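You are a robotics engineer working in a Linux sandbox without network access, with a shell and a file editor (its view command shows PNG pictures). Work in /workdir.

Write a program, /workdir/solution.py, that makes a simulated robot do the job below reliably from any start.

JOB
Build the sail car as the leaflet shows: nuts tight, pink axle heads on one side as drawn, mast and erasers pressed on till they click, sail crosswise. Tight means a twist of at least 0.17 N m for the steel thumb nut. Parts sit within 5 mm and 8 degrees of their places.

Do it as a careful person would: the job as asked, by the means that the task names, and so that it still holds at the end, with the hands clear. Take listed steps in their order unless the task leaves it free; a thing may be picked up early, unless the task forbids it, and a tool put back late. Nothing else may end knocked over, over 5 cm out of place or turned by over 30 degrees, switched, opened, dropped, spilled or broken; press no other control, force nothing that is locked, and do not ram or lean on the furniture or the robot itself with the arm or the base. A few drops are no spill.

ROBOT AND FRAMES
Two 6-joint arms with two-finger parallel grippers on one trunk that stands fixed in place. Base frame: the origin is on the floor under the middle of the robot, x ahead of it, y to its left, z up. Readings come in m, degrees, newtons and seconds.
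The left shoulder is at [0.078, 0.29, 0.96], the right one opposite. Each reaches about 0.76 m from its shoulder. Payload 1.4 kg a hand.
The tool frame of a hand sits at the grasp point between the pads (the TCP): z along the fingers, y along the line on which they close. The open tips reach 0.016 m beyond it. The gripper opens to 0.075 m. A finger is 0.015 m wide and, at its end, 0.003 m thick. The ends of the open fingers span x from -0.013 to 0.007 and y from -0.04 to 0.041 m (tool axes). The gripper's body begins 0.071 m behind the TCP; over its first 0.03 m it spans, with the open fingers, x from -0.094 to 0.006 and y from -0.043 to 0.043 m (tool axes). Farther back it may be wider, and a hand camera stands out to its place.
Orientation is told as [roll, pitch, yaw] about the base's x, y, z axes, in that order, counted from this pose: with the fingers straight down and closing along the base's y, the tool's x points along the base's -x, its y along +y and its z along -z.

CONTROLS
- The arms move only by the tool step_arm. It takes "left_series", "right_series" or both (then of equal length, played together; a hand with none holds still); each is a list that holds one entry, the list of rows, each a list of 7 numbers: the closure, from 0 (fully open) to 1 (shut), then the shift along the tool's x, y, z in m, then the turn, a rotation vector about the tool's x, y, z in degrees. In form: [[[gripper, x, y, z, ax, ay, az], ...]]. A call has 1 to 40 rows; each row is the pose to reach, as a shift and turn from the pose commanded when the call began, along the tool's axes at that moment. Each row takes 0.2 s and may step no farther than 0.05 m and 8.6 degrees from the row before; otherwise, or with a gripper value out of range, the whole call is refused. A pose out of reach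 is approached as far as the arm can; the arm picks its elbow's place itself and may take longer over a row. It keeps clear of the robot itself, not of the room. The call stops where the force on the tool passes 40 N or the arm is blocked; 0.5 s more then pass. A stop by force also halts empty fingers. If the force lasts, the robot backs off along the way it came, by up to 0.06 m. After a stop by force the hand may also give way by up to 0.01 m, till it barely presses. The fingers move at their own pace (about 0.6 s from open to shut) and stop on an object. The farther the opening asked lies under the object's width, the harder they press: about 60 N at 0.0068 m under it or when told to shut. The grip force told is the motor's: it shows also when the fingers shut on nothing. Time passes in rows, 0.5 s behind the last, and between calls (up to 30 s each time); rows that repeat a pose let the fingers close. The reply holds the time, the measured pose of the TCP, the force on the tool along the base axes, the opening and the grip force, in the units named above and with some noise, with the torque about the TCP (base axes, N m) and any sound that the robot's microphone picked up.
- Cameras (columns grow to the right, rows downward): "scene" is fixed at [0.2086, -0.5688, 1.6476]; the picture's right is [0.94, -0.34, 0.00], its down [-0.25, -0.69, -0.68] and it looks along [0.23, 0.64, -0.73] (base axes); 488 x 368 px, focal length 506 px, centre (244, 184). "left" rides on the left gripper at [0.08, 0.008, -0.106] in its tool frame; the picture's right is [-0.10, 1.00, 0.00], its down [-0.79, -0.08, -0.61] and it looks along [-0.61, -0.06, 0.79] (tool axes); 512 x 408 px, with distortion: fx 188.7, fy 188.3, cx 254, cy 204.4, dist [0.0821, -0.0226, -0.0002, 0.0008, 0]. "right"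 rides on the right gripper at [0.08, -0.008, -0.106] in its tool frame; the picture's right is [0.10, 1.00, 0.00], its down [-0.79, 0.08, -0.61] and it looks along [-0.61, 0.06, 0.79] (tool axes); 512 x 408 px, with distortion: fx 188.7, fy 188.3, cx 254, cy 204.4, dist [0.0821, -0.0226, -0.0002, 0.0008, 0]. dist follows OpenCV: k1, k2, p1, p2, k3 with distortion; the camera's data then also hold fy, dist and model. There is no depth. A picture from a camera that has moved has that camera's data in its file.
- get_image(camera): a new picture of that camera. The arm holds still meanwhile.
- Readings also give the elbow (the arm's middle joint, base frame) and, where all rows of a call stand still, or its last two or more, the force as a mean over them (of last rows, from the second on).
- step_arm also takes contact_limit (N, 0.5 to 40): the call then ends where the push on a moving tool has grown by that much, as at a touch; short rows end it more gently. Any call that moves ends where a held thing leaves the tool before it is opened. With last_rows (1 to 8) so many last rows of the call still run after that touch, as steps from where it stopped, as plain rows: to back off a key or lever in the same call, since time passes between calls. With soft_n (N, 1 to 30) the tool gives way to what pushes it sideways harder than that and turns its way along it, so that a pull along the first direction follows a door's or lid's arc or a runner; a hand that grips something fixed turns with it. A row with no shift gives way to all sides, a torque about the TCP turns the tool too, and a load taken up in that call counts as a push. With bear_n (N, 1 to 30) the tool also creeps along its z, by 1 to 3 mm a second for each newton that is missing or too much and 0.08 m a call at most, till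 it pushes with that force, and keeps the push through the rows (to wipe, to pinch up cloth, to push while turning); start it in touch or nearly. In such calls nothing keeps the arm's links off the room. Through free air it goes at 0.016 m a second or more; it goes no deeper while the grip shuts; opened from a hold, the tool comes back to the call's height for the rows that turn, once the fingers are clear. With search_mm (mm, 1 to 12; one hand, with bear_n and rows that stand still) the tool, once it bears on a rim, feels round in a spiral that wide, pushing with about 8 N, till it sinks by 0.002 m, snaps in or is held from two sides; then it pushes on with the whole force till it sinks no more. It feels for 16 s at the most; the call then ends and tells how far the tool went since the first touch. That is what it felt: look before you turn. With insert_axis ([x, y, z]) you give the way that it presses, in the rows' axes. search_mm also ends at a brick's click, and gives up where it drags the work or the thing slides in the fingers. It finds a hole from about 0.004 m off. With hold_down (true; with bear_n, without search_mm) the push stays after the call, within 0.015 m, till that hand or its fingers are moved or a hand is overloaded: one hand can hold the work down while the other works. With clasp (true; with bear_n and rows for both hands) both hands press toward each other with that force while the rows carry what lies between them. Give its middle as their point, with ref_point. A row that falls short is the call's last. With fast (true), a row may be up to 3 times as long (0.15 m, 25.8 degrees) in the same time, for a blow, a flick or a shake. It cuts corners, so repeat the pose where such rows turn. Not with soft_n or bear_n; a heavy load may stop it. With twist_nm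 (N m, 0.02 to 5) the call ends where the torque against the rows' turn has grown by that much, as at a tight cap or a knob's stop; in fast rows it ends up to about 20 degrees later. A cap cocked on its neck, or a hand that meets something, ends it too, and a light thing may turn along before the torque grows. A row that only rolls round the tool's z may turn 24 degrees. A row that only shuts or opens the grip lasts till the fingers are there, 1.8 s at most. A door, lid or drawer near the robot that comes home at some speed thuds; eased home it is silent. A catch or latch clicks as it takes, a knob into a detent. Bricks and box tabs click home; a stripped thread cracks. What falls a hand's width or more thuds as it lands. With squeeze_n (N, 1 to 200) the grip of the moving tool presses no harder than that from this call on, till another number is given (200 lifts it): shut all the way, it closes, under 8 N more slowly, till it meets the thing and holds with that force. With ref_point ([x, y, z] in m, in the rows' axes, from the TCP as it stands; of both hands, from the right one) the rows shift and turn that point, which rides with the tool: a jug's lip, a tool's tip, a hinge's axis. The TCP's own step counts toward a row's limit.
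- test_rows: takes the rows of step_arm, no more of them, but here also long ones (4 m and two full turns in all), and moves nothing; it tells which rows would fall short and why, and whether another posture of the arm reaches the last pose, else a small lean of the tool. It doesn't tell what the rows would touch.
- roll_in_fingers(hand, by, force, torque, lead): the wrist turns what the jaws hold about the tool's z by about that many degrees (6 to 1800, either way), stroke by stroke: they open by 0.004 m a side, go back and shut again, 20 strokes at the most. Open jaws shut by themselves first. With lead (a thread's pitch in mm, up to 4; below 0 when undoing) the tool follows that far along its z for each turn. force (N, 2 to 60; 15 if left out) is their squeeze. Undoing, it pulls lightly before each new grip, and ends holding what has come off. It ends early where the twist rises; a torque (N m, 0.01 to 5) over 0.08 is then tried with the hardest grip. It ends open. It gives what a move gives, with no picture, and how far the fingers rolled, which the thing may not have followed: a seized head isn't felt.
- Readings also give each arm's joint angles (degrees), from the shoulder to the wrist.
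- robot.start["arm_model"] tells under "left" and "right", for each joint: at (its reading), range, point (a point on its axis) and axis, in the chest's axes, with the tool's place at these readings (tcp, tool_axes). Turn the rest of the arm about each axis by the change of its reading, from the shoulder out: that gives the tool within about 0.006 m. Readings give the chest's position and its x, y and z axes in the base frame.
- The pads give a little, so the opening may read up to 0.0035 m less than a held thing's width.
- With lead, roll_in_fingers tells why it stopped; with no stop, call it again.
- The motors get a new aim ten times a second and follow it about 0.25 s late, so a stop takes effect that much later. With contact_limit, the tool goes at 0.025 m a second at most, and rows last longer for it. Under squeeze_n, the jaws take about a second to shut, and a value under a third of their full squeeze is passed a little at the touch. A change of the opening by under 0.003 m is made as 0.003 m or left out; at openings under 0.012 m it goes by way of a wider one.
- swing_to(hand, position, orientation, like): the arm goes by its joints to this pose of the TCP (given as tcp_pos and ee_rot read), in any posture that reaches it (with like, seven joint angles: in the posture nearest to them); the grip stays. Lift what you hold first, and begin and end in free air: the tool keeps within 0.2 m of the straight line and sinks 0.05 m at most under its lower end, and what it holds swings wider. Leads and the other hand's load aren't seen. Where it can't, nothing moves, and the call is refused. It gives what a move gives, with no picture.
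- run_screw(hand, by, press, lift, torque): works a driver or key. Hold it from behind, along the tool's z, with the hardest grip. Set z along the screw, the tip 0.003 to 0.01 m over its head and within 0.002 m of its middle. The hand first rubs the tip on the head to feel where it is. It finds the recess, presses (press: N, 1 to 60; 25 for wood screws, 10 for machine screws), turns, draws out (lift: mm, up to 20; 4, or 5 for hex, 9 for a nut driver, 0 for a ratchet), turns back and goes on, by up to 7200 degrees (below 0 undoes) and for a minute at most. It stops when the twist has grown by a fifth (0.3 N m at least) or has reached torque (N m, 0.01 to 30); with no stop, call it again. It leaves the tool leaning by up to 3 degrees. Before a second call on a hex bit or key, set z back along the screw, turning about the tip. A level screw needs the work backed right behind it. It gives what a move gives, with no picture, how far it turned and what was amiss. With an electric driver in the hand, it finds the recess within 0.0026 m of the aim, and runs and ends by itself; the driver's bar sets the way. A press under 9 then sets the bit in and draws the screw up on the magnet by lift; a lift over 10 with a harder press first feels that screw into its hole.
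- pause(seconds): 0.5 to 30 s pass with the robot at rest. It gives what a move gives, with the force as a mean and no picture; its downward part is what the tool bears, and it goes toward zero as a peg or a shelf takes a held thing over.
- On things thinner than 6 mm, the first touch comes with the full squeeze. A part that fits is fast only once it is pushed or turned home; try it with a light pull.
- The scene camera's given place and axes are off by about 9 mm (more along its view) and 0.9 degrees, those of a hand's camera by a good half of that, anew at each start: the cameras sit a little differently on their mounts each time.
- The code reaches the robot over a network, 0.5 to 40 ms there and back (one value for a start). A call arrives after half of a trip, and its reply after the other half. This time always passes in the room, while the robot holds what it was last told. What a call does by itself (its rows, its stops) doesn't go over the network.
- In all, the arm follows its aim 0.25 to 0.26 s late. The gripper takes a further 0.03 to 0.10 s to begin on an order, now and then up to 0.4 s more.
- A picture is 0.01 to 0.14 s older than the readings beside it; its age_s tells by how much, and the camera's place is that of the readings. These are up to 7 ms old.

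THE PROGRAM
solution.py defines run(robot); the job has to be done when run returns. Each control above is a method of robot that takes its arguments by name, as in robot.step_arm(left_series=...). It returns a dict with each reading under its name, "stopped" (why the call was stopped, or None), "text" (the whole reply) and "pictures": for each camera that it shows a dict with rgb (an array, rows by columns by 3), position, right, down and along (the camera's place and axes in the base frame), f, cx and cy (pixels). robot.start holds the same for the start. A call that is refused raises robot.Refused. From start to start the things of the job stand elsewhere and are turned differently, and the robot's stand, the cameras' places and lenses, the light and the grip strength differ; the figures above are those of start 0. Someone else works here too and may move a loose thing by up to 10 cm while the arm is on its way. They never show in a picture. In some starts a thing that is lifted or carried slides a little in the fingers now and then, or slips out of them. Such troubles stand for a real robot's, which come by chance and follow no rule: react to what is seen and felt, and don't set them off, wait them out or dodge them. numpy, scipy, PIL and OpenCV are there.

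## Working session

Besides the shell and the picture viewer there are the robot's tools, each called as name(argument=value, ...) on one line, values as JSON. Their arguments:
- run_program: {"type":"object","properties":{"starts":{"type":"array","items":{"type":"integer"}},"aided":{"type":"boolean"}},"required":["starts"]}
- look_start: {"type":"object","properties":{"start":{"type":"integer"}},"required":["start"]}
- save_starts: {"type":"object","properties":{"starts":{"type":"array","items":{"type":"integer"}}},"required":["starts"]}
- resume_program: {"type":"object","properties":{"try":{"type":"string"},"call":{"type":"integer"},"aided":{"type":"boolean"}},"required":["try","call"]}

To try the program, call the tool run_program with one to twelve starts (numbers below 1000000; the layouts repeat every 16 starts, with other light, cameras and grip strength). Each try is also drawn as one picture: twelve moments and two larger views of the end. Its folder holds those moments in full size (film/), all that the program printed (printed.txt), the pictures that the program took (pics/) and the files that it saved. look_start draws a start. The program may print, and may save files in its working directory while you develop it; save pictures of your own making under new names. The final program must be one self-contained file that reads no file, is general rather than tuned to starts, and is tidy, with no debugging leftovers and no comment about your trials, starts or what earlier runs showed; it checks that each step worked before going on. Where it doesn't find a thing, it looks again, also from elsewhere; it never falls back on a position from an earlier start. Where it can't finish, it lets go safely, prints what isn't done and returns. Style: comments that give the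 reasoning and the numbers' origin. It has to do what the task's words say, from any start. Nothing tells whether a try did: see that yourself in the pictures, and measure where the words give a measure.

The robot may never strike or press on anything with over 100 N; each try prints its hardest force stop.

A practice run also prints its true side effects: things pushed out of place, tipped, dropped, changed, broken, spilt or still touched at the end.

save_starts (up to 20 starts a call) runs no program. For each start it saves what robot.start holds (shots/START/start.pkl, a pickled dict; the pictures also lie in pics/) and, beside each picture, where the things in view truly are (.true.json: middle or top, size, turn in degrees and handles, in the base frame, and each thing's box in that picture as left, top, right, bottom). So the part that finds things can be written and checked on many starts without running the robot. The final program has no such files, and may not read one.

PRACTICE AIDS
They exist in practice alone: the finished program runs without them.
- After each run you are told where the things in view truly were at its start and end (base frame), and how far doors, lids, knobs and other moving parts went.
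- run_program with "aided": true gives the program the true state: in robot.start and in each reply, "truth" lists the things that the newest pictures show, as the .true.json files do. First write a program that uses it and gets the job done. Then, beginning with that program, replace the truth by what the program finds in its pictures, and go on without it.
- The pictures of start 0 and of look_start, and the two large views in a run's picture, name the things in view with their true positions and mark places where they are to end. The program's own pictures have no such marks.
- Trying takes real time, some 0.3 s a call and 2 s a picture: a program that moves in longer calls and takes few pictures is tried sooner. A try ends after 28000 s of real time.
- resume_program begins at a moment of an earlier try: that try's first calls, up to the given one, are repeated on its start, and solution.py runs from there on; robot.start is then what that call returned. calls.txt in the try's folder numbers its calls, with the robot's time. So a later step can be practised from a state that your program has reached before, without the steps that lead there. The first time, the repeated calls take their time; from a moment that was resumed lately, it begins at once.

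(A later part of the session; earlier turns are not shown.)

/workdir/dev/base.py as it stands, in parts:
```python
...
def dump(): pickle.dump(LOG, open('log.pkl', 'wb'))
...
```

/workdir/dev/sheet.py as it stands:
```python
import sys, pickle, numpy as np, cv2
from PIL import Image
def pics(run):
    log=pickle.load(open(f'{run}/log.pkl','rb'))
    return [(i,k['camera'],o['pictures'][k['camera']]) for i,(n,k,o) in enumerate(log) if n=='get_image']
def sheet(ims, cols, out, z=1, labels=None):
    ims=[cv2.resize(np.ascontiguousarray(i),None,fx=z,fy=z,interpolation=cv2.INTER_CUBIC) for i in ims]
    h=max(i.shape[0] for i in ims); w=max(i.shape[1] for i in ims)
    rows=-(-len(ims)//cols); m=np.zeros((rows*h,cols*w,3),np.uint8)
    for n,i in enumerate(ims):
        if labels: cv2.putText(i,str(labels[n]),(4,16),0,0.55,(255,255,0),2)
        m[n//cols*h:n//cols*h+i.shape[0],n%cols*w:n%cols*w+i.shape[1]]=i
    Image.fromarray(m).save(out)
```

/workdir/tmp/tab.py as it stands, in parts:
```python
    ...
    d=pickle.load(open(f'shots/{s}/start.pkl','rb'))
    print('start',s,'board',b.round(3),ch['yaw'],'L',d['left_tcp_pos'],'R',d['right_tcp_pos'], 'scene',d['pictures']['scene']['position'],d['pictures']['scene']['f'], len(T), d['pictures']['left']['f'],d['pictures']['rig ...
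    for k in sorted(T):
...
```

View /workdir/tmp/b.png

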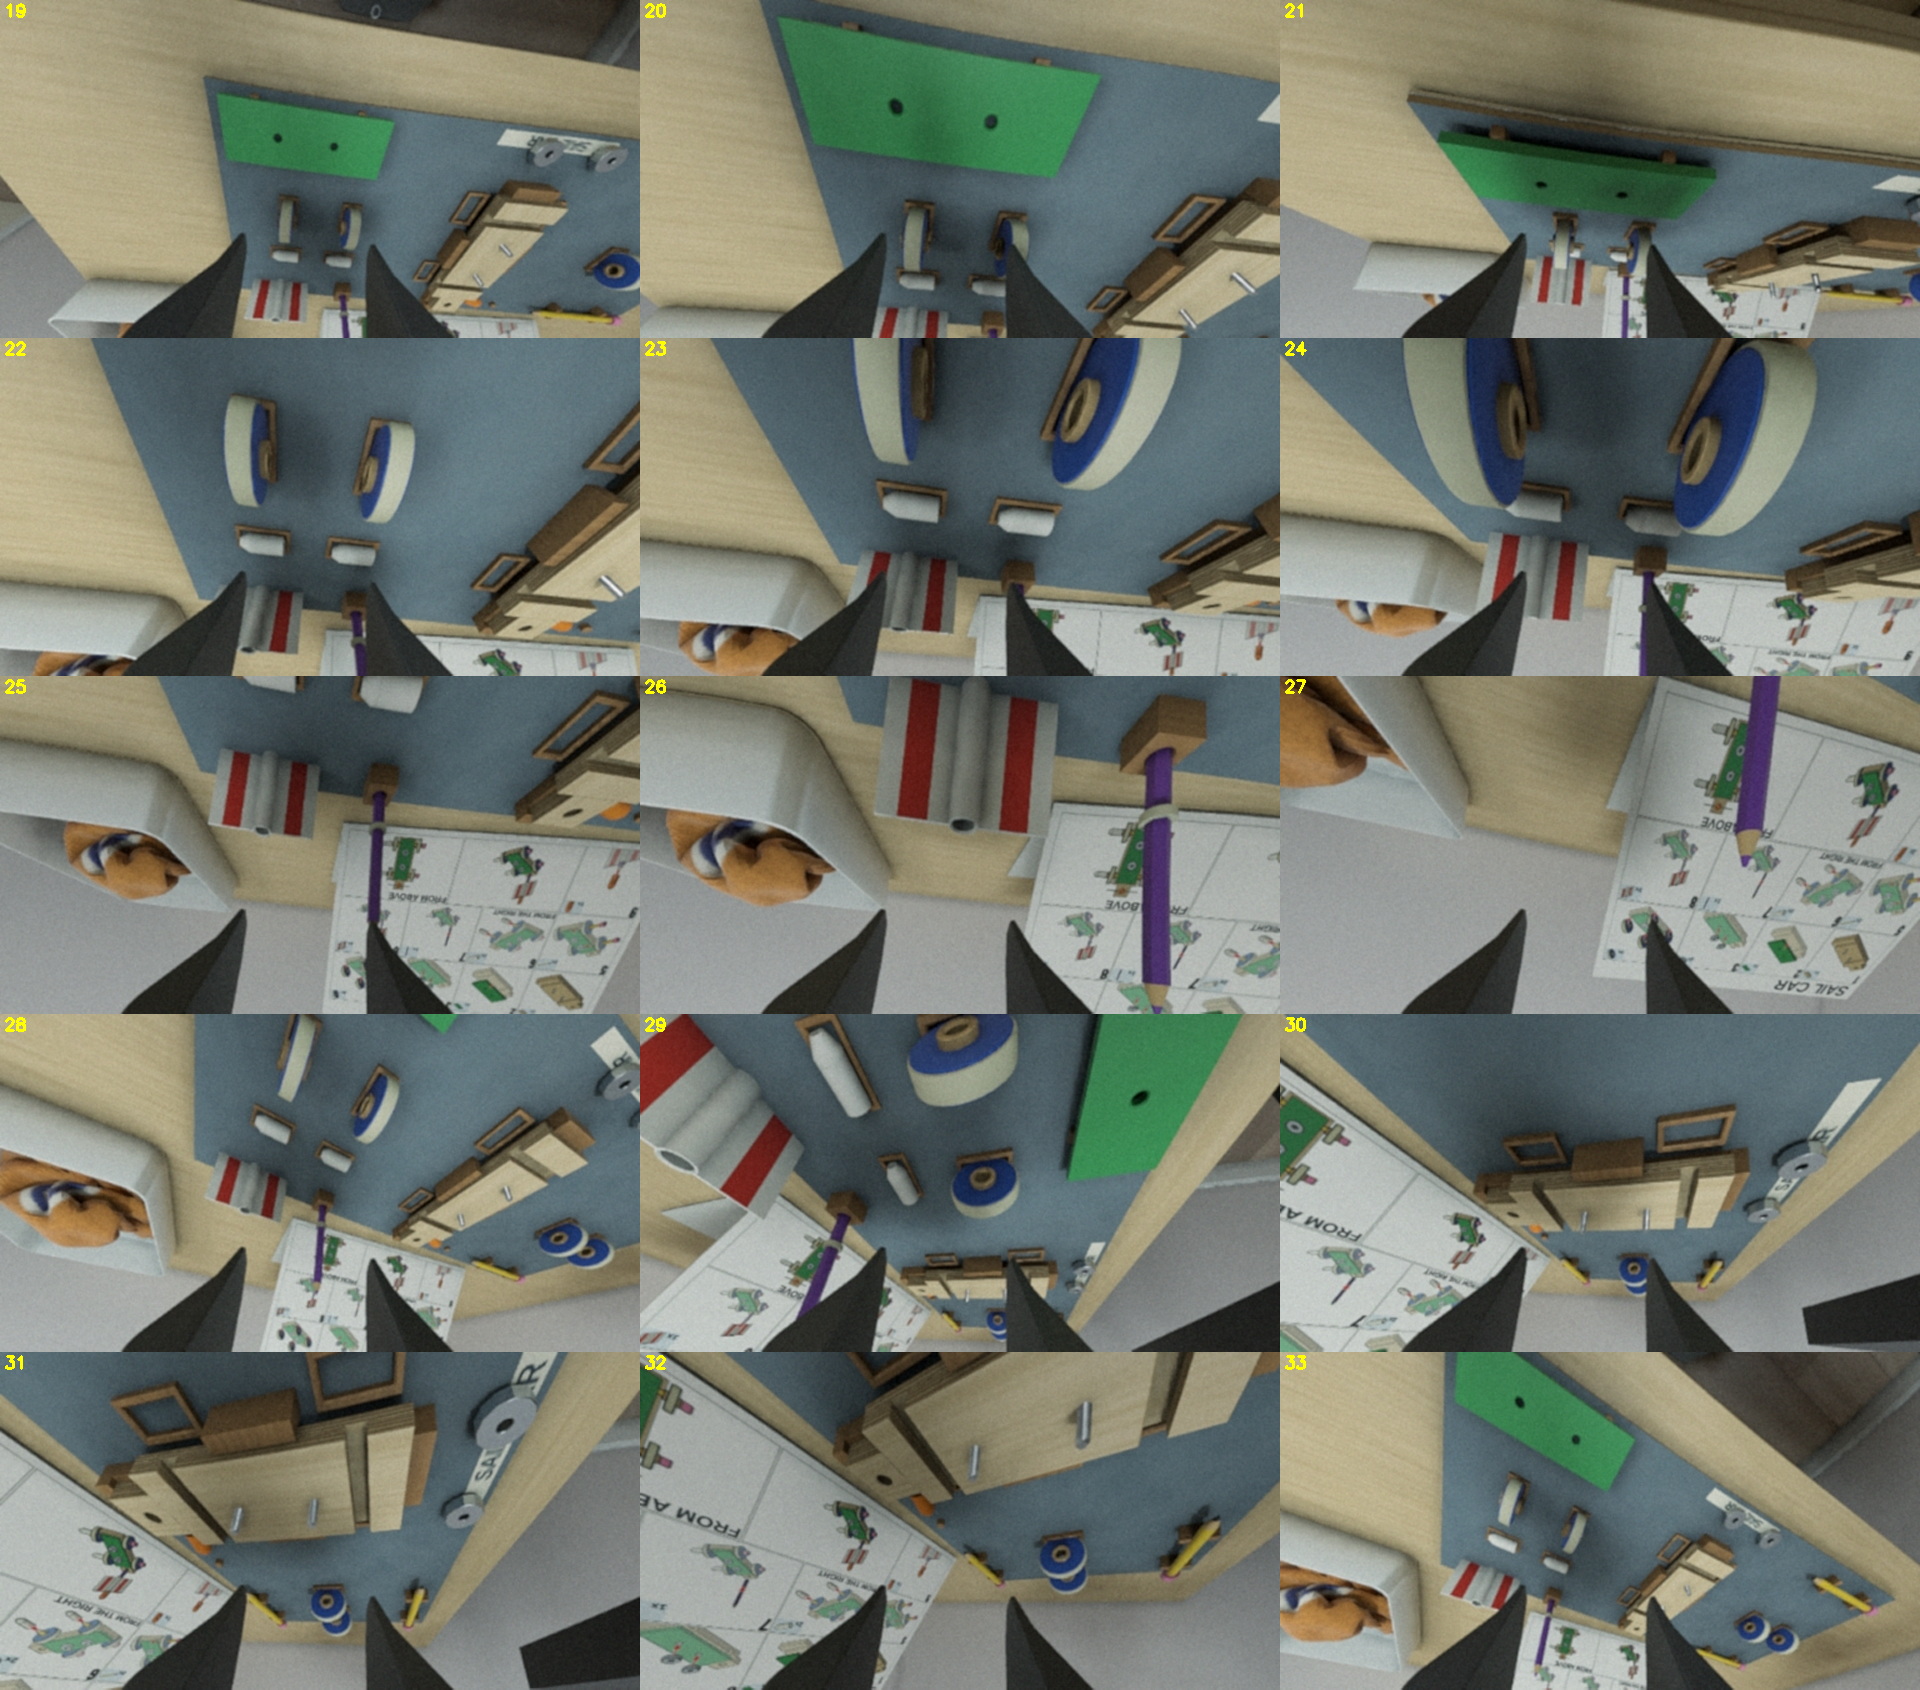

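View /workdir/tmp/c.png

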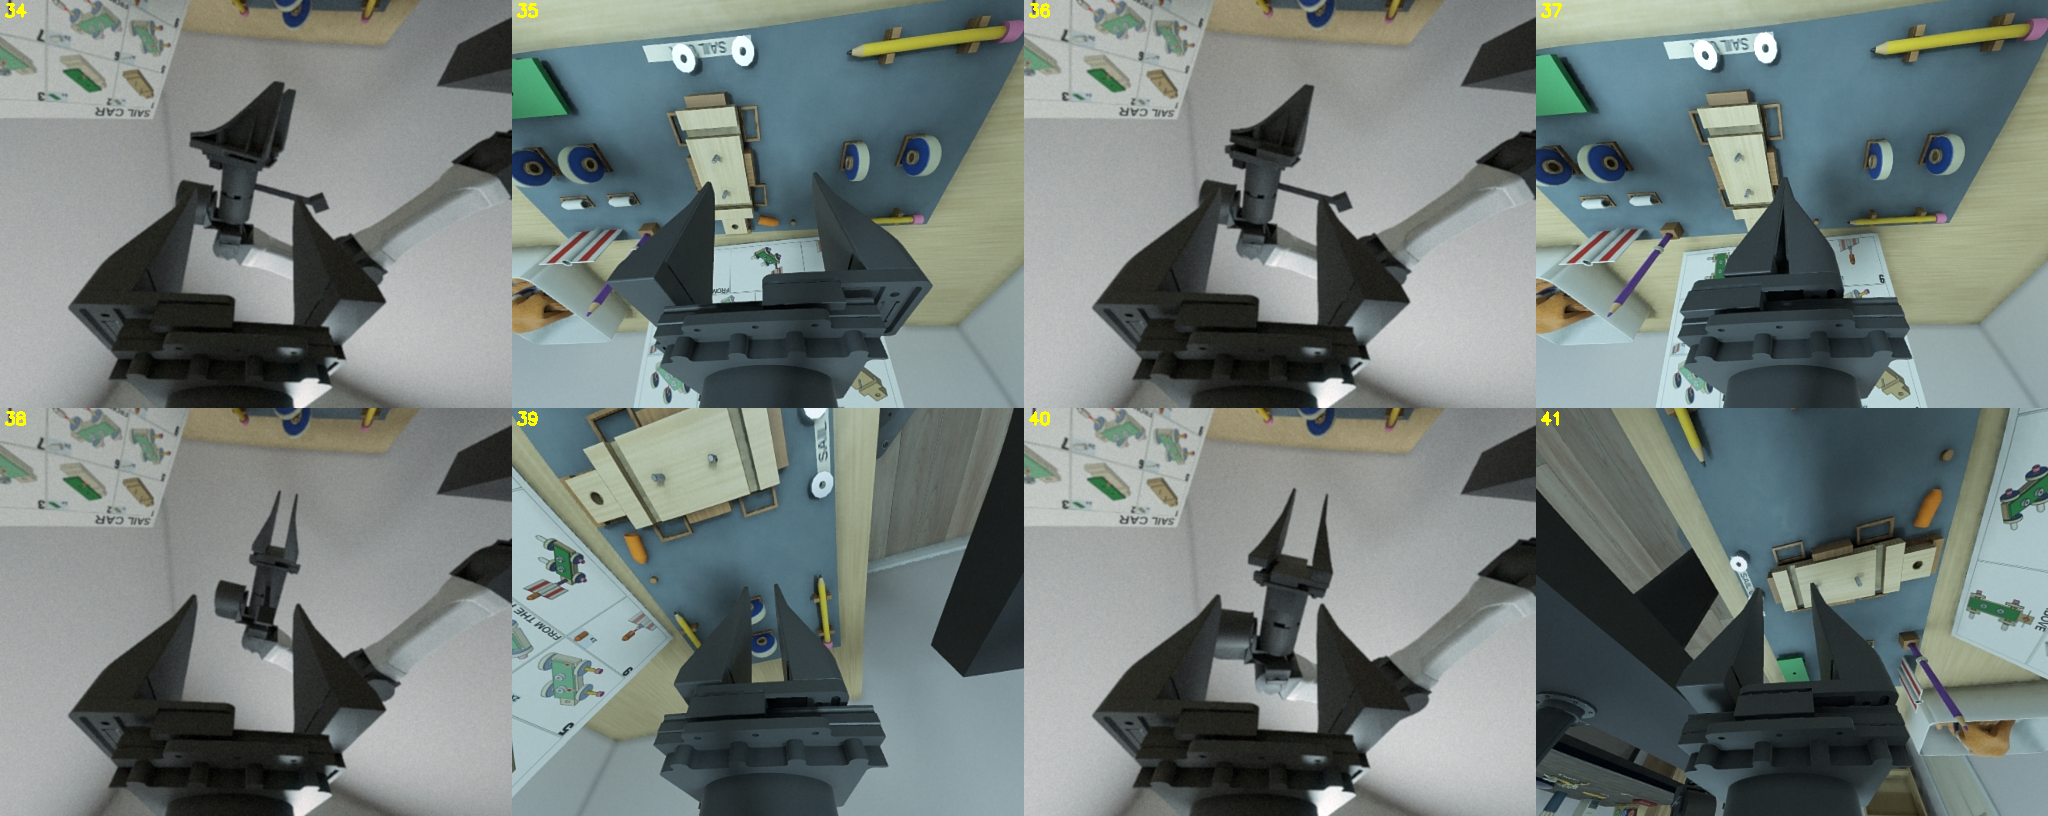

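```bash
cd /workdir
mkdir -p src; cat > src/a_head.py <<'E'
import itertools

import cv2
import numpy as np
from scipy.spatial import ConvexHull
from scipy.spatial.transform import Rotation

X, Y, Z = np.eye(3)


# ---------------------------------------------------------------------------------------------
# Poses: 4 x 4 matrices. Lengths are in mm and angles in degrees, except at the robot's calls.
# ---------------------------------------------------------------------------------------------

def unit(v):
    v = np.asarray(v, float)
    return v / np.maximum(np.linalg.norm(v, axis=-1, keepdims=True), 1e-12)


def turn(vector):
    """The rotation matrix of a rotation vector in degrees."""
    return cv2.Rodrigues(np.radians(np.asarray(vector, float)))[0]


def turn_of(R):
    """The rotation vector, in degrees, of a rotation matrix or a pose."""
    return Rotation.from_matrix(R[:3, :3]).as_rotvec(degrees=True)


def pose(p=(0, 0, 0), R=None):
    T = np.eye(4)
    T[:3, 3] = p
    if R is not None:
        T[:3, :3] = R
    return T


def inv(T):
    return pose(-T[:3, :3].T @ T[:3, 3], T[:3, :3].T)


def apply(T, points):
    return np.asarray(points, float) @ T[:3, :3].T + T[:3, 3]


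def nudge(step):
    """The pose of six numbers: a shift and a rotation vector."""
    return pose(step[:3], turn(step[3:]))


def offset(A, B):
    """The six numbers that lead from pose A to pose B, in A's axes."""
    D = inv(A) @ B
    return np.r_[D[:3, 3], turn_of(D)]


def shifted(T, shift):
    return pose(shift) @ T


def turned(T, vector, about):
    """T after a rotation about a point; vector and point are in the frame that T is given in."""
    R = turn(vector)
    return pose(about - R @ about, R) @ T


def angle(a, b):
    return np.degrees(np.arccos(np.clip(unit(a) @ unit(b), -1, 1)))


def swing(a, b):
    """The shortest rotation vector that takes direction a to direction b."""
    axis = np.cross(unit(a), unit(b))
    if np.linalg.norm(axis) < 1e-9:
        axis = np.cross(a, X if abs(unit(a)[0]) < 0.9 else Y)
    return unit(axis) * angle(a, b)


def along(p, direction):
    """A pose at p whose z axis has the given direction."""
    return pose(p, turn(swing(Z, direction)))


def rms(values):
    return float(np.sqrt(np.mean(np.square(values))))

E
cat > src/b_vision.py <<'E'

# ---------------------------------------------------------------------------------------------
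# Seeing: things are built of convex solids, and their edges are fitted to a picture's edges.
# ---------------------------------------------------------------------------------------------

STEP = 1.0          # mm between the points laid on a solid's edges
SPACING = 2.5       # px between those of them that are used in a picture


class Hull:
    """A convex solid with flat faces. paint is its colour on top and at the sides."""

    def __init__(self, corners, paint, seen=True):
        self.corners, self.paint, self.seen = np.array(corners, float), paint, seen
        self.middle = self.corners.mean(0)
        self.reach = np.linalg.norm(self.corners - self.middle, axis=1).max()
        self.hull = ConvexHull(self.corners)
        self.planes = np.unique(self.hull.equations.round(7), axis=0)

    def edges(self):
        """Rows of: point, tangent, the normals of the two faces, running number."""
        rows, hull = [], self.hull
        for i, face in enumerate(hull.simplices):
            for k, j in enumerate(hull.neighbors[i]):
                n1, n2 = hull.equations[i, :3], hull.equations[j, :3]
                if j > i and n1 @ n2 < 0.99999:
                    a, b = self.corners[np.delete(face, k)]
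                    n = max(1, round(np.linalg.norm(b - a) / STEP))
                    points = a + np.outer((np.arange(n) + 0.5) / n, b - a)
                    rows.append(np.c_[points, np.tile(np.r_[unit(b - a), n1, n2], (n, 1)), np.arange(n) - n // 2])
        return np.vstack(rows)

    def outline(self, eye):
        return np.zeros((0, 13))

    def cast(self, eye, rays):
        """How far each ray goes till it enters the solid, and the normal there."""
        rate = rays @ self.planes[:, :3].T
        rate[np.abs(rate) < 1e-12] = 1e-12
        t = -(self.planes[:, :3] @ eye + self.planes[:, 3]) / rate
        entering = np.where(rate < 0, t, -np.inf)
        face, enter = entering.argmax(1), entering.max(1)
        hit = (enter > 0) & (enter < np.where(rate > 0, t, np.inf).min(1))
        return np.where(hit, enter, np.inf), self.planes[face, :3]

    def distance(self, points):
        return (points @ self.planes[:, :3].T + self.planes[:, 3]).max(1)


class Round:
    """A cylinder or cone from a to b with the radii r0 and r1."""

    def __init__(self, a, b, r0, r1, paint, seen=True):
        a, b = np.array(a, float), np.array(b, float)
        self.frame, self.length = along(a, b - a), np.linalg.norm(b - a)
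        self.r0, self.slope, self.paint, self.seen = r0, (r1 - r0) / self.length, paint, seen
        self.middle, self.reach = (a + b) / 2, np.hypot(self.length / 2, max(r0, r1))

    def _rows(self, around, height, tangent, cap):
        out = np.c_[np.cos(around), np.sin(around), 0 * around]
        side = unit(out - self.slope * Z)
        points = out * (self.r0 + self.slope * height)[:, None] + np.outer(height, Z)
        R = self.frame[:3, :3].T
        other = np.tile(cap * Z, (len(out), 1)) if cap else -side
        return np.c_[apply(self.frame, points), unit(tangent(out)) @ R, side @ R, other @ R,
                     np.arange(len(out)) - len(out) // 2]

    def edges(self):
        rows = []
        for height, cap in ((0, -1), (self.length, 1)):
            n = max(8, round(2 * np.pi * (self.r0 + self.slope * height) / STEP))
            rows.append(self._rows(np.arange(n) * 2 * np.pi / n, np.full(n, height), lambda o: np.cross(Z, o), cap))
        return np.vstack(rows)

    def outline(self, eye):
        """The two lines where the side turns away from the eye."""
        x, y, z = apply(inv(self.frame), eye)
        cosine = (self.r0 + self.slope * z) / max(np.hypot(x, y), 1e-9)
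        n = round(self.length / STEP)
        if abs(cosine) >= 1 or n < 2:
            return np.zeros((0, 13))
        height = (np.arange(n) + 0.5) / n * self.length
        return np.vstack([self._rows(np.full(n, np.arctan2(y, x) + s * np.arccos(cosine)), height,
                                     lambda o: Z + self.slope * o, 0) for s in (-1, 1)])

    def cast(self, eye, rays):
        o, d, k = apply(inv(self.frame), eye), rays @ self.frame[:3, :3], self.slope
        r = self.r0 + k * o[2]
        a = d[:, 0] ** 2 + d[:, 1] ** 2 - (k * d[:, 2]) ** 2
        b = d[:, 0] * o[0] + d[:, 1] * o[1] - k * r * d[:, 2]
        with np.errstate(all='ignore'):
            t = (-b - np.sqrt(b * b - a * (o[0] ** 2 + o[1] ** 2 - r * r))) / a
            height = o[2] + t * d[:, 2]
            t = np.where((t > 0) & (height >= 0) & (height <= self.length), t, np.inf)
            level = np.where(d[:, 2] > 0, 0, self.length)
            tc = (level - o[2]) / d[:, 2]
            cap = (tc > 0) & (tc < t) & (np.hypot(o[0] + tc * d[:, 0], o[1] + tc * d[:, 1]) <= self.r0 + k * level)
        t = np.where(cap, tc, t)
        side = unit(unit((o + d * np.minimum(t, 1e6)[:, None]) * [1, 1, 0]) - k * Z)
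        return t, np.where(cap[:, None], -np.sign(d[:, 2:]) * Z, side) @ self.frame[:3, :3].T

    def distance(self, points):
        x, y, z = apply(inv(self.frame), points).T
        return np.maximum(np.hypot(x, y) - self.r0 - self.slope * np.clip(z, 0, self.length),
                          np.maximum(-z, z - self.length))


def box(x, y, z, paint, seen=True):
    return Hull(list(itertools.product(x, y, z)), paint, seen)


def rod(z0, z1, r0, r1, paint, at=(0, 0), seen=True):
    return Round((*at, z0), (*at, z1), r0, r1, paint, seen)


class Thing:
    """Solids that move as one, and their pose T in the board's frame."""

    def __init__(self, name, solids, T=None):
        self.name, self.solids, self.T = name, solids, np.eye(4) if T is None else T
        self.middles = np.array([s.middle for s in solids])
        self.reaches = np.array([s.reach for s in solids])
        self._edges = None

    @property
    def p(self):
        return self.T[:3, 3]

    @property
    def axis(self):
        return self.T[:3, 2]

    def at(self, height):
        return self.p + height * self.axis

    def edges(self, eye):
        """The edge points that face the eye, in the thing's own frame, each with its solid's number."""
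        def numbered(rows_of):
            rows = [(rows_of(s), i) for i, s in enumerate(self.solids) if s.seen]
            return np.vstack([np.zeros((0, 14))] + [np.c_[r, np.full(len(r), i)] for r, i in rows])
        if self._edges is None:
            self._edges = numbered(lambda s: s.edges())
        eye, E = apply(inv(self.T), eye), self._edges
        sight = eye - E[:, :3]
        facing = ((sight * E[:, 6:9]).sum(1) > 0) | ((sight * E[:, 9:12]).sum(1) > 0)
        return np.vstack([E[facing], numbered(lambda s: s.outline(eye))])

    def distance(self, points, within=30.0):
        """The least distance of the points from the thing (below 0 inside it), capped at `within`."""
        points = apply(inv(self.T), points)
        near = np.linalg.norm(points[:, None] - self.middles, axis=2).min(0) < self.reaches + within
        return min([within] + [self.solids[i].distance(points).min() for i in np.flatnonzero(near)])


def render(things, eye, rays, skip=None):
    """For each unit ray: the distance to the first solid, its colour, and the thing's number."""
    far, colour, owner = np.full(len(rays), np.inf), np.full((len(rays), 3), np.nan), np.full(len(rays), -1)
    for n, thing in enumerate(things):
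        o, d = apply(inv(thing.T), eye), rays @ thing.T[:3, :3]
        to = thing.middles - o
        square = (to * to).sum(1) - thing.reaches ** 2
        near = (to @ d.T) > np.where(square > 0, np.sqrt(np.abs(square)), -np.inf)[:, None]
        if skip is not None:
            own = np.flatnonzero(skip[0] == n)
            near[skip[1][own], own] = False
        for k in np.flatnonzero(near.any(1)):
            i = np.flatnonzero(near[k])
            t, normal = thing.solids[k].cast(o, d[i])
            first = t < far[i]
            i = i[first]
            top, side = np.array(thing.solids[k].paint, float)
            up = np.clip(normal[first] @ thing.T[2, :3], -0.4, 1)
            far[i], colour[i], owner[i] = t[first], side * (top / side) ** up[:, None], n
    return far, colour, owner


def tone(rgb):
    """Logarithmic colours: their differences hardly depend on the light or the colour cast."""
    return np.log(rgb + 18.0)


def weigh(step):
    """Shadows change brightness, not hue: so brightness counts less in a colour step."""
    return step - 0.55 * step.mean(-1, keepdims=True)


class View:
    """A picture and the pose T of its camera (x right, y down, z along the view)."""

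    def __init__(self, picture):
        self.rgb = np.asarray(picture['rgb'], np.float32)[..., :3]
        self.size = np.array(self.rgb.shape[1::-1])
        self.f = np.array([picture['f'], picture.get('fy', picture['f'])], float)
        self.centre = np.array([picture['cx'], picture['cy']], float)
        self.lens = np.r_[picture.get('dist', np.zeros(5)), np.zeros(5)][:5]
        u, _, v = np.linalg.svd(np.c_[picture['right'], picture['down'], picture['along']])
        self.read = pose(1000 * np.asarray(picture['position']), u @ v)
        self.T = self.read.copy()
        self.smooth = cv2.GaussianBlur(self.rgb, (0, 0), 0.7)

    def pixels(self, points):
        """Pixels of points given in the camera's frame; far outside the picture if they aren't in view."""
        xy = points[..., :2] / np.maximum(points[..., 2:], 1e-6)
        r2 = (xy * xy).sum(-1)
        outside, r2 = r2 > 3.2, np.minimum(r2, 3.2)
        k1, k2, p1, p2, k3 = self.lens
        x, y = xy[..., 0], xy[..., 1]
        gain = 1 + r2 * (k1 + r2 * (k2 + r2 * k3))
        xy = np.stack([x * gain + 2 * p1 * x * y + p2 * (r2 + 2 * x * x),
                       y * gain + 2 * p2 * x * y + p1 * (r2 + 2 * y * y)], -1)
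        return np.where(outside[..., None], -1e4, xy * self.f + self.centre)

    def project(self, points):
        return self.pixels(apply(inv(self.T), points))

    def rays(self, pixels):
        K = np.array([[self.f[0], 0, self.centre[0]], [0, self.f[1], self.centre[1]], [0, 0, 1]])
        xy = cv2.undistortPoints(np.asarray(pixels, float).reshape(-1, 1, 2), K, self.lens)[:, 0]
        return unit(np.c_[xy, np.ones(len(xy))]) @ self.T[:3, :3].T

    def inside(self, pixels, margin=3):
        return np.all((pixels >= margin) & (pixels <= self.size - 1 - margin), axis=-1)

    def sample(self, pixels, image=None):
        """The colours at a table (rows by columns by 2) of pixels."""
        return cv2.remap(self.smooth if image is None else image, pixels.astype(np.float32), None,
                         cv2.INTER_CUBIC, borderMode=cv2.BORDER_REPLICATE)


class Edges:
    """The points on the edges of `wanted` that a view should show, and the colour step across each."""

    def __init__(self, view, things, wanted, spacing=SPACING):
        self.view, eye = view, view.T[:3, 3]
        rows = [np.zeros((0, 9))]
        for n, thing in enumerate(things):
            if thing in wanted:
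                E = thing.edges(eye)
                points, tangents = apply(thing.T, E[:, :3]), E[:, 3:6] @ thing.T[:3, :3].T
                px = view.project(points)
                run = view.project(points + 0.1 * STEP * tangents) - px
                stride = np.maximum(1, np.round(0.1 * spacing / np.maximum(np.linalg.norm(run, axis=1), 1e-3)))
                keep = view.inside(px) & (E[:, 12] % stride == 0) & (stride < 4 * spacing)
                rows.append(np.c_[points, px, unit(run[:, ::-1] * [1, -1]), np.full(len(E), n), E[:, 13]][keep])
        rows = np.vstack(rows)
        if len(rows):
            sight = rows[:, :3] - eye
            far = render(things, eye, unit(sight), rows[:, 7:].T.astype(int))[0]
            rows = rows[far > np.linalg.norm(sight, axis=1) - 0.3]
        step, plain = np.zeros((0, 3)), np.zeros(0)
        if len(rows):
            across = rows[:, None, 3:5] + np.array([-2.4, -0.5, 0.5, 2.4])[:, None] * rows[:, None, 5:7]
            colours = tone(render(things, eye, view.rays(across))[1]).reshape(-1, 4, 3)
            steps = np.nan_to_num(weigh(np.diff(colours, axis=1)))
            step, sizes = steps[:, 1], np.linalg.norm(steps, axis=2)
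            # An edge with another one close beside it is blurred into it and so counts less.
            plain = 1 / (1 + (3 * (sizes[:, 0] + sizes[:, 2]) / np.maximum(sizes[:, 1], 1e-3)) ** 2)
        keep = np.linalg.norm(step, axis=1) > 0.12
        rows, self.step, self.plain = rows[keep], step[keep], plain[keep]
        self.points, self.px, self.normal = rows[:, :3], rows[:, 3:5], rows[:, 5:7]
        self.owner, self.solid = rows[:, 7].astype(int), rows[:, 8].astype(int)

    def __len__(self):
        return len(self.points)

    def search(self, px, reach):
        """Looks across each edge within `reach` px: the best place, and how well it fits (0 to 1)."""
        s = np.arange(-reach - 1.5, reach + 1.51, 0.5)
        line = px[:, None] + s[:, None] * self.normal[:, None]
        side = (self.normal[:, ::-1] * [1, -1])[:, None]
        colours = np.maximum(sum(self.view.sample(line + k * side) for k in (-1, 0, 1)) / 3, 0)
        tones, size = tone(colours), np.linalg.norm(self.step, axis=1)
        step = weigh(tones[:, 4:] - tones[:, :-4])
        match = (step * unit(self.step)[:, None]).sum(2)
        likeness = np.clip(match / np.maximum(np.linalg.norm(step, axis=2), 1e-6), 0, 1)
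        fit = np.clip(match / (0.3 * size[:, None] + 0.03), 0, 1) * likeness ** 2
        # The place itself is taken from the plain colours: a logarithm would pull it to the dark side.
        i = np.arange(len(px))
        peaks = (match[:, 1:-1] >= match[:, :-2]) & (match[:, 1:-1] > match[:, 2:])
        best = (peaks * fit[:, 1:-1] * np.exp(-0.5 * (s[3:-3] / reach) ** 2) * (2 + np.tanh(match[:, 1:-1]))).argmax(1) + 1
        plain = colours[:, 4:] - colours[:, :-4]
        slope = (plain * unit(plain[i, best])[:, None]).sum(2)
        top = best
        for _ in range(2):
            top = np.clip(top + np.stack([slope[i, top + k] for k in (-1, 0, 1)]).argmax(0) - 1, 1, slope.shape[1] - 2)
        a, b, c = slope[i, top - 1], slope[i, top], slope[i, top + 1]
        fine = 0.5 * (a - c) / np.minimum(a - 2 * b + c, -1e-6)
        good = peaks[i, best - 1] & (np.abs(fine) <= 0.6) & self.view.inside(px)
        return px + (s[top + 2] + 0.5 * np.clip(fine, -1, 1))[:, None] * self.normal, fit[i, best] * good

    def agreement(self, px, blur):
        """For many guesses of the points' pixels (guesses by points by 2): how well the picture agrees."""
        tones = weigh(tone(cv2.GaussianBlur(self.view.rgb, (0, 0), blur)))
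        slopes = np.dstack(np.gradient(tones, axis=(1, 0))).reshape(-1, 6).astype(np.float32) * 2.5 * blur
        size = np.linalg.norm(self.step, axis=1)
        wanted = ((self.normal[:, ::-1][:, ::-1, None] * unit(self.step)[:, None]).reshape(-1, 6)).astype(np.float32)
        scores = []
        for part in np.array_split(px, max(1, px.size // 400000)):
            at = np.clip(np.rint(part).astype(int), 0, self.view.size - 1)
            found = slopes[at[..., 1] * self.view.size[0] + at[..., 0]]
            match = np.einsum('gpk,pk->gp', found, wanted)
            likeness = np.clip(match / (np.sqrt(np.einsum('gpk,gpk->gp', found, found)) + 1e-6), 0, 1)
            scores.append((np.clip(match / (0.5 * size + 0.05), 0, 1) * likeness ** 2 * self.view.inside(part, 0)).mean(1))
        return np.concatenate(scores)


def settle(pixels_of, sets, information, reaches, start=None):
    """
    Fits a few numbers to edges. pixels_of(numbers) gives the pixels of each set's points; `information`
    (an inverse covariance) holds the numbers near 0. Returns them, their covariance, and the share of
    the edges that were found.
    """
    n = len(information)
    x = np.zeros(n) if start is None else np.array(start, float)
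    normal, plain = np.vstack([e.normal for e in sets]), np.concatenate([e.plain for e in sets])
    for reach in reaches:
        px = pixels_of(x)
        found, fit = (np.concatenate(a) for a in zip(*[e.search(p, reach) for e, p in zip(sets, px)]))
        px = np.vstack(px)
        J = np.stack([((np.vstack(pixels_of(x + 0.01 * d)) - px) * normal).sum(1) / 0.01 for d in np.eye(n)], 1)
        fit = fit * (np.abs(J).max(1) < 1e3)
        gap, dx = ((found - px) * normal).sum(1), np.zeros(n)
        for scale in np.geomspace(reach / 1.5, max(0.45, reach / 6), 6):
            # Neighbouring points err alike, so each counts as if it were good to 1 px only.
            weight = fit * (0.15 + 0.85 * plain) / (1 + ((gap - J @ dx) / scale) ** 2) ** (1 if reach > 3 else 1.5)
            H = J.T @ (J * weight[:, None]) + information
            dx = np.linalg.solve(H, J.T @ (gap * weight) - information @ x)
        x = x + dx
    hits = (fit > 0.3) & (np.abs(gap - J @ dx) < 1.0)
    return x, np.linalg.inv(H), float((hits * plain).sum() / max(plain.sum(), 1e-6))

E
cat > dev/geo.py <<'E'
# parametrised kit geometry for fitting
P0 = dict(bx=150, by=350, bt=11,
 cx0=-85, cx1=85, cw=35, cz0=14, cz1=32, nx=120, nw=18, nz=32, gx=57, gw=6.5, gz=19, sx=27, sr=3, sz=52, hx=103, hr=6,
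 side_x=22, side_y0=35.5, side_y1=45, side_z=26, rear_x0=-96, rear_x1=-85.5, rear_y=25, rear_z=26, fr_x0=120.5, fr_x1=130, fr_y=18, fr_z=26,
 f_x=21, f_y0=36, f_y1=56, f_b=3, f_by=3, f_z=5, wf_x=21, wf_y=10, wf_b=3, wf_by=3, wf_z=5,
 wr=25.5, wt=6.5, whr=9, wh=11, wb=6, wz=25.5, wbl=24.5,
 dl=80, dw=28, dz0=8, dz1=16, dh=27, dhr=3.5, dx=-115, dy=-255,
 ar=5.6, ahr=8.5, ah=14, al=160, acone=15, atip=1.0, az=17, ay=320, ax=120,
 mr=5.6, ml=162, mcone=15, mtip=1.2, mc0=55, mc1=60, mcr=8, mb=12, mbz=20,
 sw=45.5, sh=75, st=1, str=7.5, stb=6.2, ss0=18, ss1=35,
 er=8, el=37, ec=12, etip=4, eb=5.5, ey=18.5, ef_x=10, ef_y=22, ef_b=2.5, ef_z=3,
 nr=12, nh=14, nk=7, nb=6, nhr=3,
 lx0=-147, lx1=-133, ly=40, pegx=125, pegy=105, pegr=5, pegz=4,
)
def G(t, s=None): return (t, s if s is not None else tuple(0.6 * np.array(t)))
PAINT = dict(board=G((85,115,135),(70,60,45)), table=G((175,175,135)), ply=G((190,190,155),(65,60,40)), groove=G((120,120,100),(70,65,45)), wood=G((140,115,80),(65,50,30)),
  steel=G((170,180,190),(100,110,120)), dark=G((35,35,30),(30,30,25)), tyre=G((170,185,165),(105,120,105)), blue=G((30,60,140),(20,40,95)), hub=G((130,115,80),(85,75,50)), green=G((55,160,95),(25,90,45)),
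  yellow=G((185,175,55),(130,120,30)), pink=G((185,130,185),(130,85,130)), tip=G((185,175,130),(140,125,90)), purple=G((100,60,160),(65,35,110)), white=G((195,210,215),(125,135,135)), red=G((160,50,50),(115,35,35)), orange=G((205,125,45),(140,80,25)), label=G((190,205,205)), hand=G((55,62,66),(35,40,40)))
def frame(x, y, hx, hy, bx, by, z):
    W = PAINT['wood']
    return [box((x-hx, x-hx+bx), (y-hy, y+hy), (0, z), W), box((x+hx-bx, x+hx), (y-hy, y+hy), (0, z), W),
            box((x-hx+bx, x+hx-bx), (y-hy, y-hy+by), (0, z), W), box((x-hx+bx, x+hx-bx), (y+hy-by, y+hy), (0, z), W)]
def build(P, nuts=(), orange=None):
    from types import SimpleNamespace
    g = SimpleNamespace(**P); C = SimpleNamespace(**PAINT)
    b = [box((-g.bx, g.bx), (-g.by, g.by), (-g.bt, 0), C.board), box((-190, 190), (-400, 400), (-30, -g.bt), C.table, False),
         box((g.lx0, g.lx1), (-g.ly, g.ly), (0, 0.2), C.label),
         box((-g.side_x, g.side_x), (g.side_y0, g.side_y1), (0, g.side_z), C.wood), box((-g.side_x, g.side_x), (-g.side_y1, -g.side_y0), (0, g.side_z), C.wood),
         box((g.rear_x0, g.rear_x1), (-g.rear_y, g.rear_y), (0, g.rear_z), C.wood), box((g.fr_x0, g.fr_x1), (-g.fr_y, g.fr_y), (0, g.fr_z), C.wood),
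         box((120-g.mb, 120+g.mb), (-170-g.mb, -170+g.mb), (0, g.mbz), C.wood), rod(0, g.pegz, g.pegr, g.pegr, C.wood, (g.pegx, g.pegy))]
    for sx in (-1, 1):
        for sy in (-1, 1): b += frame(sx*g.gx, sy*(g.f_y0+g.f_y1)/2, g.f_x, (g.f_y1-g.f_y0)/2, g.f_b, g.f_by, g.f_z)
    WH = [(0, 190), (0, 270), (-25, -190), (-25, -270)]
    for x, y in WH: b += frame(x, y, g.wf_x, g.wf_y, g.wf_b, g.wf_by, g.wf_z)
    for y in (-190, -270): b += frame(50, y, g.ef_x, g.ef_y, g.ef_b, g.ef_b, g.ef_z)
    T = [Thing('board', b)]
    w = (-g.cw, g.cw); z = (g.cz0, g.cz1)
    T.append(Thing('chassis', [box((g.cx0, -g.gx-g.gw), w, z, C.ply), box((-g.gx+g.gw, g.gx-g.gw), w, z, C.ply), box((g.gx+g.gw, g.cx1), w, z, C.ply),
        box((-g.gx-g.gw, -g.gx+g.gw), w, (g.cz0, g.gz), C.groove), box((g.gx-g.gw, g.gx+g.gw), w, (g.cz0, g.gz), C.groove),
        box((g.cx1, g.nx), (-g.nw, g.nw), (g.cz0, g.nz), C.ply), rod(g.cz1, g.sz, g.sr, g.sr, C.steel, (-g.sx, 0)), rod(g.cz1, g.sz, g.sr, g.sr, C.steel, (g.sx, 0)),
        rod(g.nz-1, g.nz+0.05, g.hr, g.hr, C.dark, (g.hx, 0))]))
    for x, y in WH:
        T.append(Thing('wheel', [rod(-g.wt, g.wt, g.wr, g.wr, C.tyre), rod(-g.wt-0.1, g.wt+0.1, g.wbl, g.wbl, C.blue), rod(-g.wh, g.wh, g.whr, g.whr, C.hub), rod(-g.wh-.05, g.wh+.05, g.wb, g.wb, C.dark)], along((x, y, g.wz), Y)))
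    T.append(Thing('deck', [box((-g.dw, g.dw), (-g.dl, g.dl), (g.dz0, g.dz1), C.green)] + [rod(g.dz1-1, g.dz1+.05, g.dhr, g.dhr, C.dark, (0, s*g.dh)) for s in (-1, 1)], pose((g.dx, g.dy, 0))))
    for x in (-g.ax, g.ax):
        T.append(Thing('axle', [rod(0, g.ah, g.ahr, g.ahr, C.pink), rod(g.ah, g.al-g.acone, g.ar, g.ar, C.yellow), rod(g.al-g.acone, g.al, g.ar*0.95, g.atip, C.tip)], along((x, g.ay, g.az), -Y)))
    T.append(Thing('mast', [rod(0, g.ml-g.mcone, g.mr, g.mr, C.purple), rod(g.ml-g.mcone, g.ml, g.mr*0.95, g.mtip, C.tip), rod(g.mc0, g.mc1, g.mcr, g.mcr, C.tyre)], pose((120, -170, 0))))
    T.append(Thing('sail', [box((-g.st, g.st), (-g.sw, g.sw), (0, g.sh), C.white), rod(0, g.sh, g.str, g.str, C.white), rod(g.sh-1, g.sh+.05, g.stb, g.stb, C.dark)] +
        [box((-g.st-.1, g.st+.1), (s*g.ss0, s*g.ss1), (0, g.sh), C.red) for s in (-1, 1)], pose((120, -275, 0))))
    def eraser(c): return [rod(0, g.el-g.ec, g.er, g.er, c), rod(g.el-g.ec, g.el, g.er, g.etip, c), rod(-.05, 1, g.eb, g.eb, C.dark)]
    for y in (-190, -270): T.append(Thing('hub', eraser(C.white), along((50, y+g.ey, g.er), -Y)))
    for p in nuts: T.append(Thing('nut', [rod(0, g.nk, g.nb, g.nb, C.steel), rod(g.nk, g.nh, g.nr, g.nr, C.steel), rod(g.nh-1, g.nh+.05, g.nhr, g.nhr, C.dark)], pose((*p, 0))))
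    if orange is not None:
        d = turn(Z*orange[2])@X
        T.append(Thing('orange', eraser(C.orange), along(np.r_[orange[:2], g.er] - d*g.el/2, d)))
    return T
def rough_hand(gap):
    h = gap/2; H = PAINT['hand']; S = [box((-96, 9), (-48, 48), (-200, -62), H, False)]
    for s in (-1, 1):
        S.append(Hull([(x, s*y, z) for x, y, z in [(9,h-2,19),(-15,h-2,19),(9,h+7,19),(-15,h+7,19),(9,h-2,-70),(-96,h-2,-70),(9,h+28,-65),(-96,h+28,-70),(9,h+22,-30)]], H, False))
    return S
def tool_of(view, side):
    sg = 1 if side == 'left' else -1
    u, _, v = np.linalg.svd(np.array([[-sg*.0984, .9951, 0], [-.789, -sg*.078, -.609], [-.606, -sg*.06, .793]]).T)
    return view.T @ inv(pose((80, sg*8, -106), u@v))
def overlay(view, things, z=2, crop=None, all_edges=False):
    im = cv2.resize(view.rgb.astype(np.uint8), None, fx=z, fy=z, interpolation=cv2.INTER_CUBIC)
    e = Edges(view, things, things, 1.5 if z > 2 else 2.5)
    for p in e.px:
        q = np.rint((p+0.5)*z-0.5).astype(int); im[q[1], q[0]] = (255, 0, 0)
        if z > 2: im[q[1]:q[1]+2, q[0]:q[0]+2] = (255, 0, 0)
    if crop: im = im[int(crop[1]*z):int(crop[3]*z), int(crop[0]*z):int(crop[2]*z)]
    return im
E
cat > dev/t1.py <<'E'
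import sys, pickle, time; sys.path.insert(0,'dev')
for f in ('src/a_head.py','src/b_vision.py','dev/geo.py'): exec(open(f).read())
from sheet import *
np.set_printoptions(precision=2,suppress=True,linewidth=160)
def locate(view, things, wanted, coarse=True):
    if coarse:
        e = Edges(view, things, wanted, 8); Pc = apply(inv(view.T), e.points)
        c = np.zeros(3)
        for span, st, blur in ((7.5, 1.5, 4), (1.5, .5, 2)):
            g = np.arange(-span, span+.01, st); W = c + np.array(list(itertools.product(g, g, g[np.abs(g) < 4.6])))
            piv = np.array([0, 80, -50.])
            px = np.array([view.pixels((Pc-piv)@turn(w)+piv) for w in W]); sc = e.agreement(px, blur); c = W[sc.argmax()]
        view.T = view.T @ turned(np.eye(4), c, piv)
    for reaches in ((7, 5, 3), (3, 2, 1.5)):
        e = Edges(view, things, wanted); Pc = apply(inv(view.T), e.points)
        x, C, share = settle(lambda x: [view.pixels(apply(inv(nudge(x)), Pc))], [e], np.diag(1/np.array([8,8,8,3,3,3.])**2), reaches)
        view.T = view.T @ nudge(x)
    return share, len(e), np.sqrt(np.diag(C))
if __name__ == '__main__':
    Ps = pics('runs/004_start15')[:34]
    things = build(P0, [(-132,51),(-131,-14)], (115,59,73))
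    B = pose((448,95,751)); V = []
    for k,(i,c,p) in enumerate(Ps):
        v = View(p); v.side = c; v.read = inv(B) @ v.read; v.T = v.read.copy(); t=time.time()
        h = Thing('hand', rough_hand(75), tool_of(v, c))
        r = locate(v, things+[h], things)
        print(k, c, r, offset(tool_of(type('o',(),{'T':v.read}), c), tool_of(v, c)), round(time.time()-t,2)); V.append(v)
    pickle.dump([v.T for v in V], open('tmp/poses.pkl','wb'))
    sheet([overlay(V[k], things, 2, (0,0,512,220)) for k in (9,14,22,26)], 2, 'tmp/a.png')
E
python3 dev/t1.py
```

```text
0 left (0.582683608747888, 1306, array([0.31, 0.34, 0.22, 0.09, 0.06, 0.05])) [-4.56  3.01 -0.62  1.38  1.37 -0.79] 0.33
1 left (0.6435601902818686, 1327, array([0.26, 0.23, 0.1 , 0.09, 0.05, 0.04])) [-3.25  2.05  1.46  1.31  1.46 -0.65] 0.27
2 left (0.4878332102028448, 1273, array([0.2 , 0.3 , 0.2 , 0.1 , 0.06, 0.06])) [-2.51  2.68 -0.31  1.31  1.14 -0.9 ] 0.24
3 left (0.6860068259441341, 456, array([0.8 , 0.58, 0.45, 0.19, 0.18, 0.11])) [-2.98  8.26  4.16  2.43  2.09 -0.83] 0.16
4 left (0.5125758434187726, 491, array([0.57, 0.41, 0.27, 0.23, 0.19, 0.1 ])) [-0.99  6.02  1.86  2.62  2.22 -0.49] 0.17
5 left (0.7725794592564323, 279, array([1.23, 4.55, 2.07, 0.72, 0.63, 0.52])) [-2.93  7.14 -2.29 -0.27  3.18 -1.08] 0.14
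6 left (0.6043601393169493, 1545, array([0.4 , 0.27, 0.46, 0.09, 0.07, 0.06])) [-1.03  5.52  0.8   1.96  0.81 -1.28] 0.31
7 left (0.6005788656641174, 1677, array([0.44, 0.21, 0.18, 0.06, 0.08, 0.05])) [ 1.27  3.28 -2.11  1.78  0.01 -1.5 ] 0.3
8 left (0.513805022160042, 1638, array([0.38, 0.23, 0.2 , 0.07, 0.08, 0.06])) [-1.03  3.3  -2.83  1.7  -0.32 -1.67] 0.3
9 left (0.5142508079747208, 1959, array([0.32, 0.2 , 0.12, 0.06, 0.06, 0.05])) [ 3.27  4.22 -1.64  1.86  0.4  -1.3 ] 0.34
10 left (0.5875075103410975, 1685, array([0.25, 0.22, 0.19, 0.08, 0.05, 0.05])) [ 1.63  5.27 -0.28  1.7   0.83 -1.06] 0.3
11 left (0.5732705550957697, 1930, array([0.18, 0.29, 0.18, 0.08, 0.04, 0.02])) [-4.61 10.46 -0.62 -0.04  1.9  -0.89] 0.33
12 left (0.5741636601647544, 1171, array([0.22, 0.38, 0.22, 0.11, 0.07, 0.04])) [-1.62 10.56  2.3  -0.13  1.64 -0.39] 0.23
13 left (0.5694805526717307, 776, array([0.23, 0.37, 0.19, 0.12, 0.06, 0.04])) [-0.78  6.74  2.5  -0.37  2.44 -0.23] 0.19
14 left (0.5905561207625672, 2304, array([0.17, 0.26, 0.09, 0.06, 0.03, 0.02])) [-6.78 10.04 -0.09 -0.08  1.71 -0.8 ] 0.39
15 left (0.5938336134925325, 2082, array([0.14, 0.26, 0.1 , 0.07, 0.03, 0.02])) [-3.67 11.23  3.25 -0.43  1.87 -0.16] 0.36
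16 left (0.557380580780802, 2233, array([0.13, 0.19, 0.08, 0.05, 0.03, 0.03])) [-1.88  9.81  3.54 -0.15  1.9   0.26] 0.36
17 left (0.7339990577691924, 2005, array([0.48, 0.54, 0.25, 0.09, 0.06, 0.03])) [-3.56  4.77 -0.9   0.74  1.51 -0.67] 0.35
18 left (0.7232222351839657, 1585, array([0.72, 0.97, 0.69, 0.15, 0.09, 0.06])) [-6.16  0.91 -0.28  2.07  0.51 -0.93] 0.31
19 right (0.6617600692546622, 2142, array([0.4 , 0.45, 0.28, 0.08, 0.07, 0.04])) [ 6.13  6.87  1.   -0.27 -1.32 -1.91] 0.35
20 right (0.6413294557794422, 2090, array([0.24, 0.22, 0.13, 0.07, 0.05, 0.03])) [ 5.85  7.84  1.64 -0.23 -1.22 -2.1 ] 0.33
21 right (0.7036485679553842, 1662, array([0.34, 0.28, 0.18, 0.08, 0.06, 0.03])) [ 5.08  9.08 -1.64 -0.3  -0.9  -1.85] 0.31
22 right (0.6047255018696556, 1787, array([0.19, 0.26, 0.17, 0.08, 0.05, 0.03])) [ 6.65  7.02  1.01 -0.18 -1.28 -2.02] 0.31
23 right (0.5204739495659848, 1720, array([0.13, 0.18, 0.12, 0.07, 0.05, 0.04])) [ 6.7   7.45 -0.53 -0.3  -1.09 -2.04] 0.29
24 right (0.48479818655004103, 1695, array([0.11, 0.14, 0.11, 0.06, 0.05, 0.03])) [ 5.07  5.73 -1.46 -0.06 -1.07 -1.75] 0.3
25 right (0.5638392117452112, 1005, array([0.57, 0.45, 0.37, 0.12, 0.09, 0.07])) [ 6.64  7.75 -2.89 -0.09 -1.41 -1.86] 0.22
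26 right (0.6313037551491606, 598, array([0.4 , 0.3 , 0.32, 0.13, 0.11, 0.08])) [ 4.99  7.86 -3.06  0.83 -1.19 -1.89] 0.17
27 right (0.8679245283018868, 53, array([3.14, 1.99, 3.17, 0.92, 0.96, 0.62])) [ 4.29  6.03  1.33  0.13 -0.83 -1.93] 0.11
28 right (0.6807886930150129, 1994, array([0.38, 0.47, 0.33, 0.09, 0.06, 0.04])) [ 4.91  6.5  -0.22  0.43 -1.35 -1.88] 0.35
29 right (0.6287056162296147, 1947, array([0.25, 0.17, 0.11, 0.06, 0.05, 0.04])) [ 2.81  4.82  1.64  1.29 -0.64 -2.53] 0.34
30 right (0.5512158380482568, 1401, array([0.46, 0.25, 0.23, 0.08, 0.1 , 0.05])) [ 2.83  4.58  1.84  0.98 -0.52 -2.61] 0.28
31 right (0.49487638264774003, 1891, array([0.23, 0.21, 0.12, 0.07, 0.05, 0.04])) [ 2.33  7.16  3.14  0.86 -0.74 -2.5 ] 0.31
32 right (0.5481267614440574, 1298, array([0.23, 0.22, 0.14, 0.07, 0.05, 0.04])) [ 3.27  8.11  2.2   0.47 -0.85 -2.65] 0.26
33 right (0.7120948468799043, 1982, array([0.43, 0.67, 0.25, 0.11, 0.05, 0.05])) [ 4.96  9.56  0.99  0.01 -1.19 -2.16] 0.35
```

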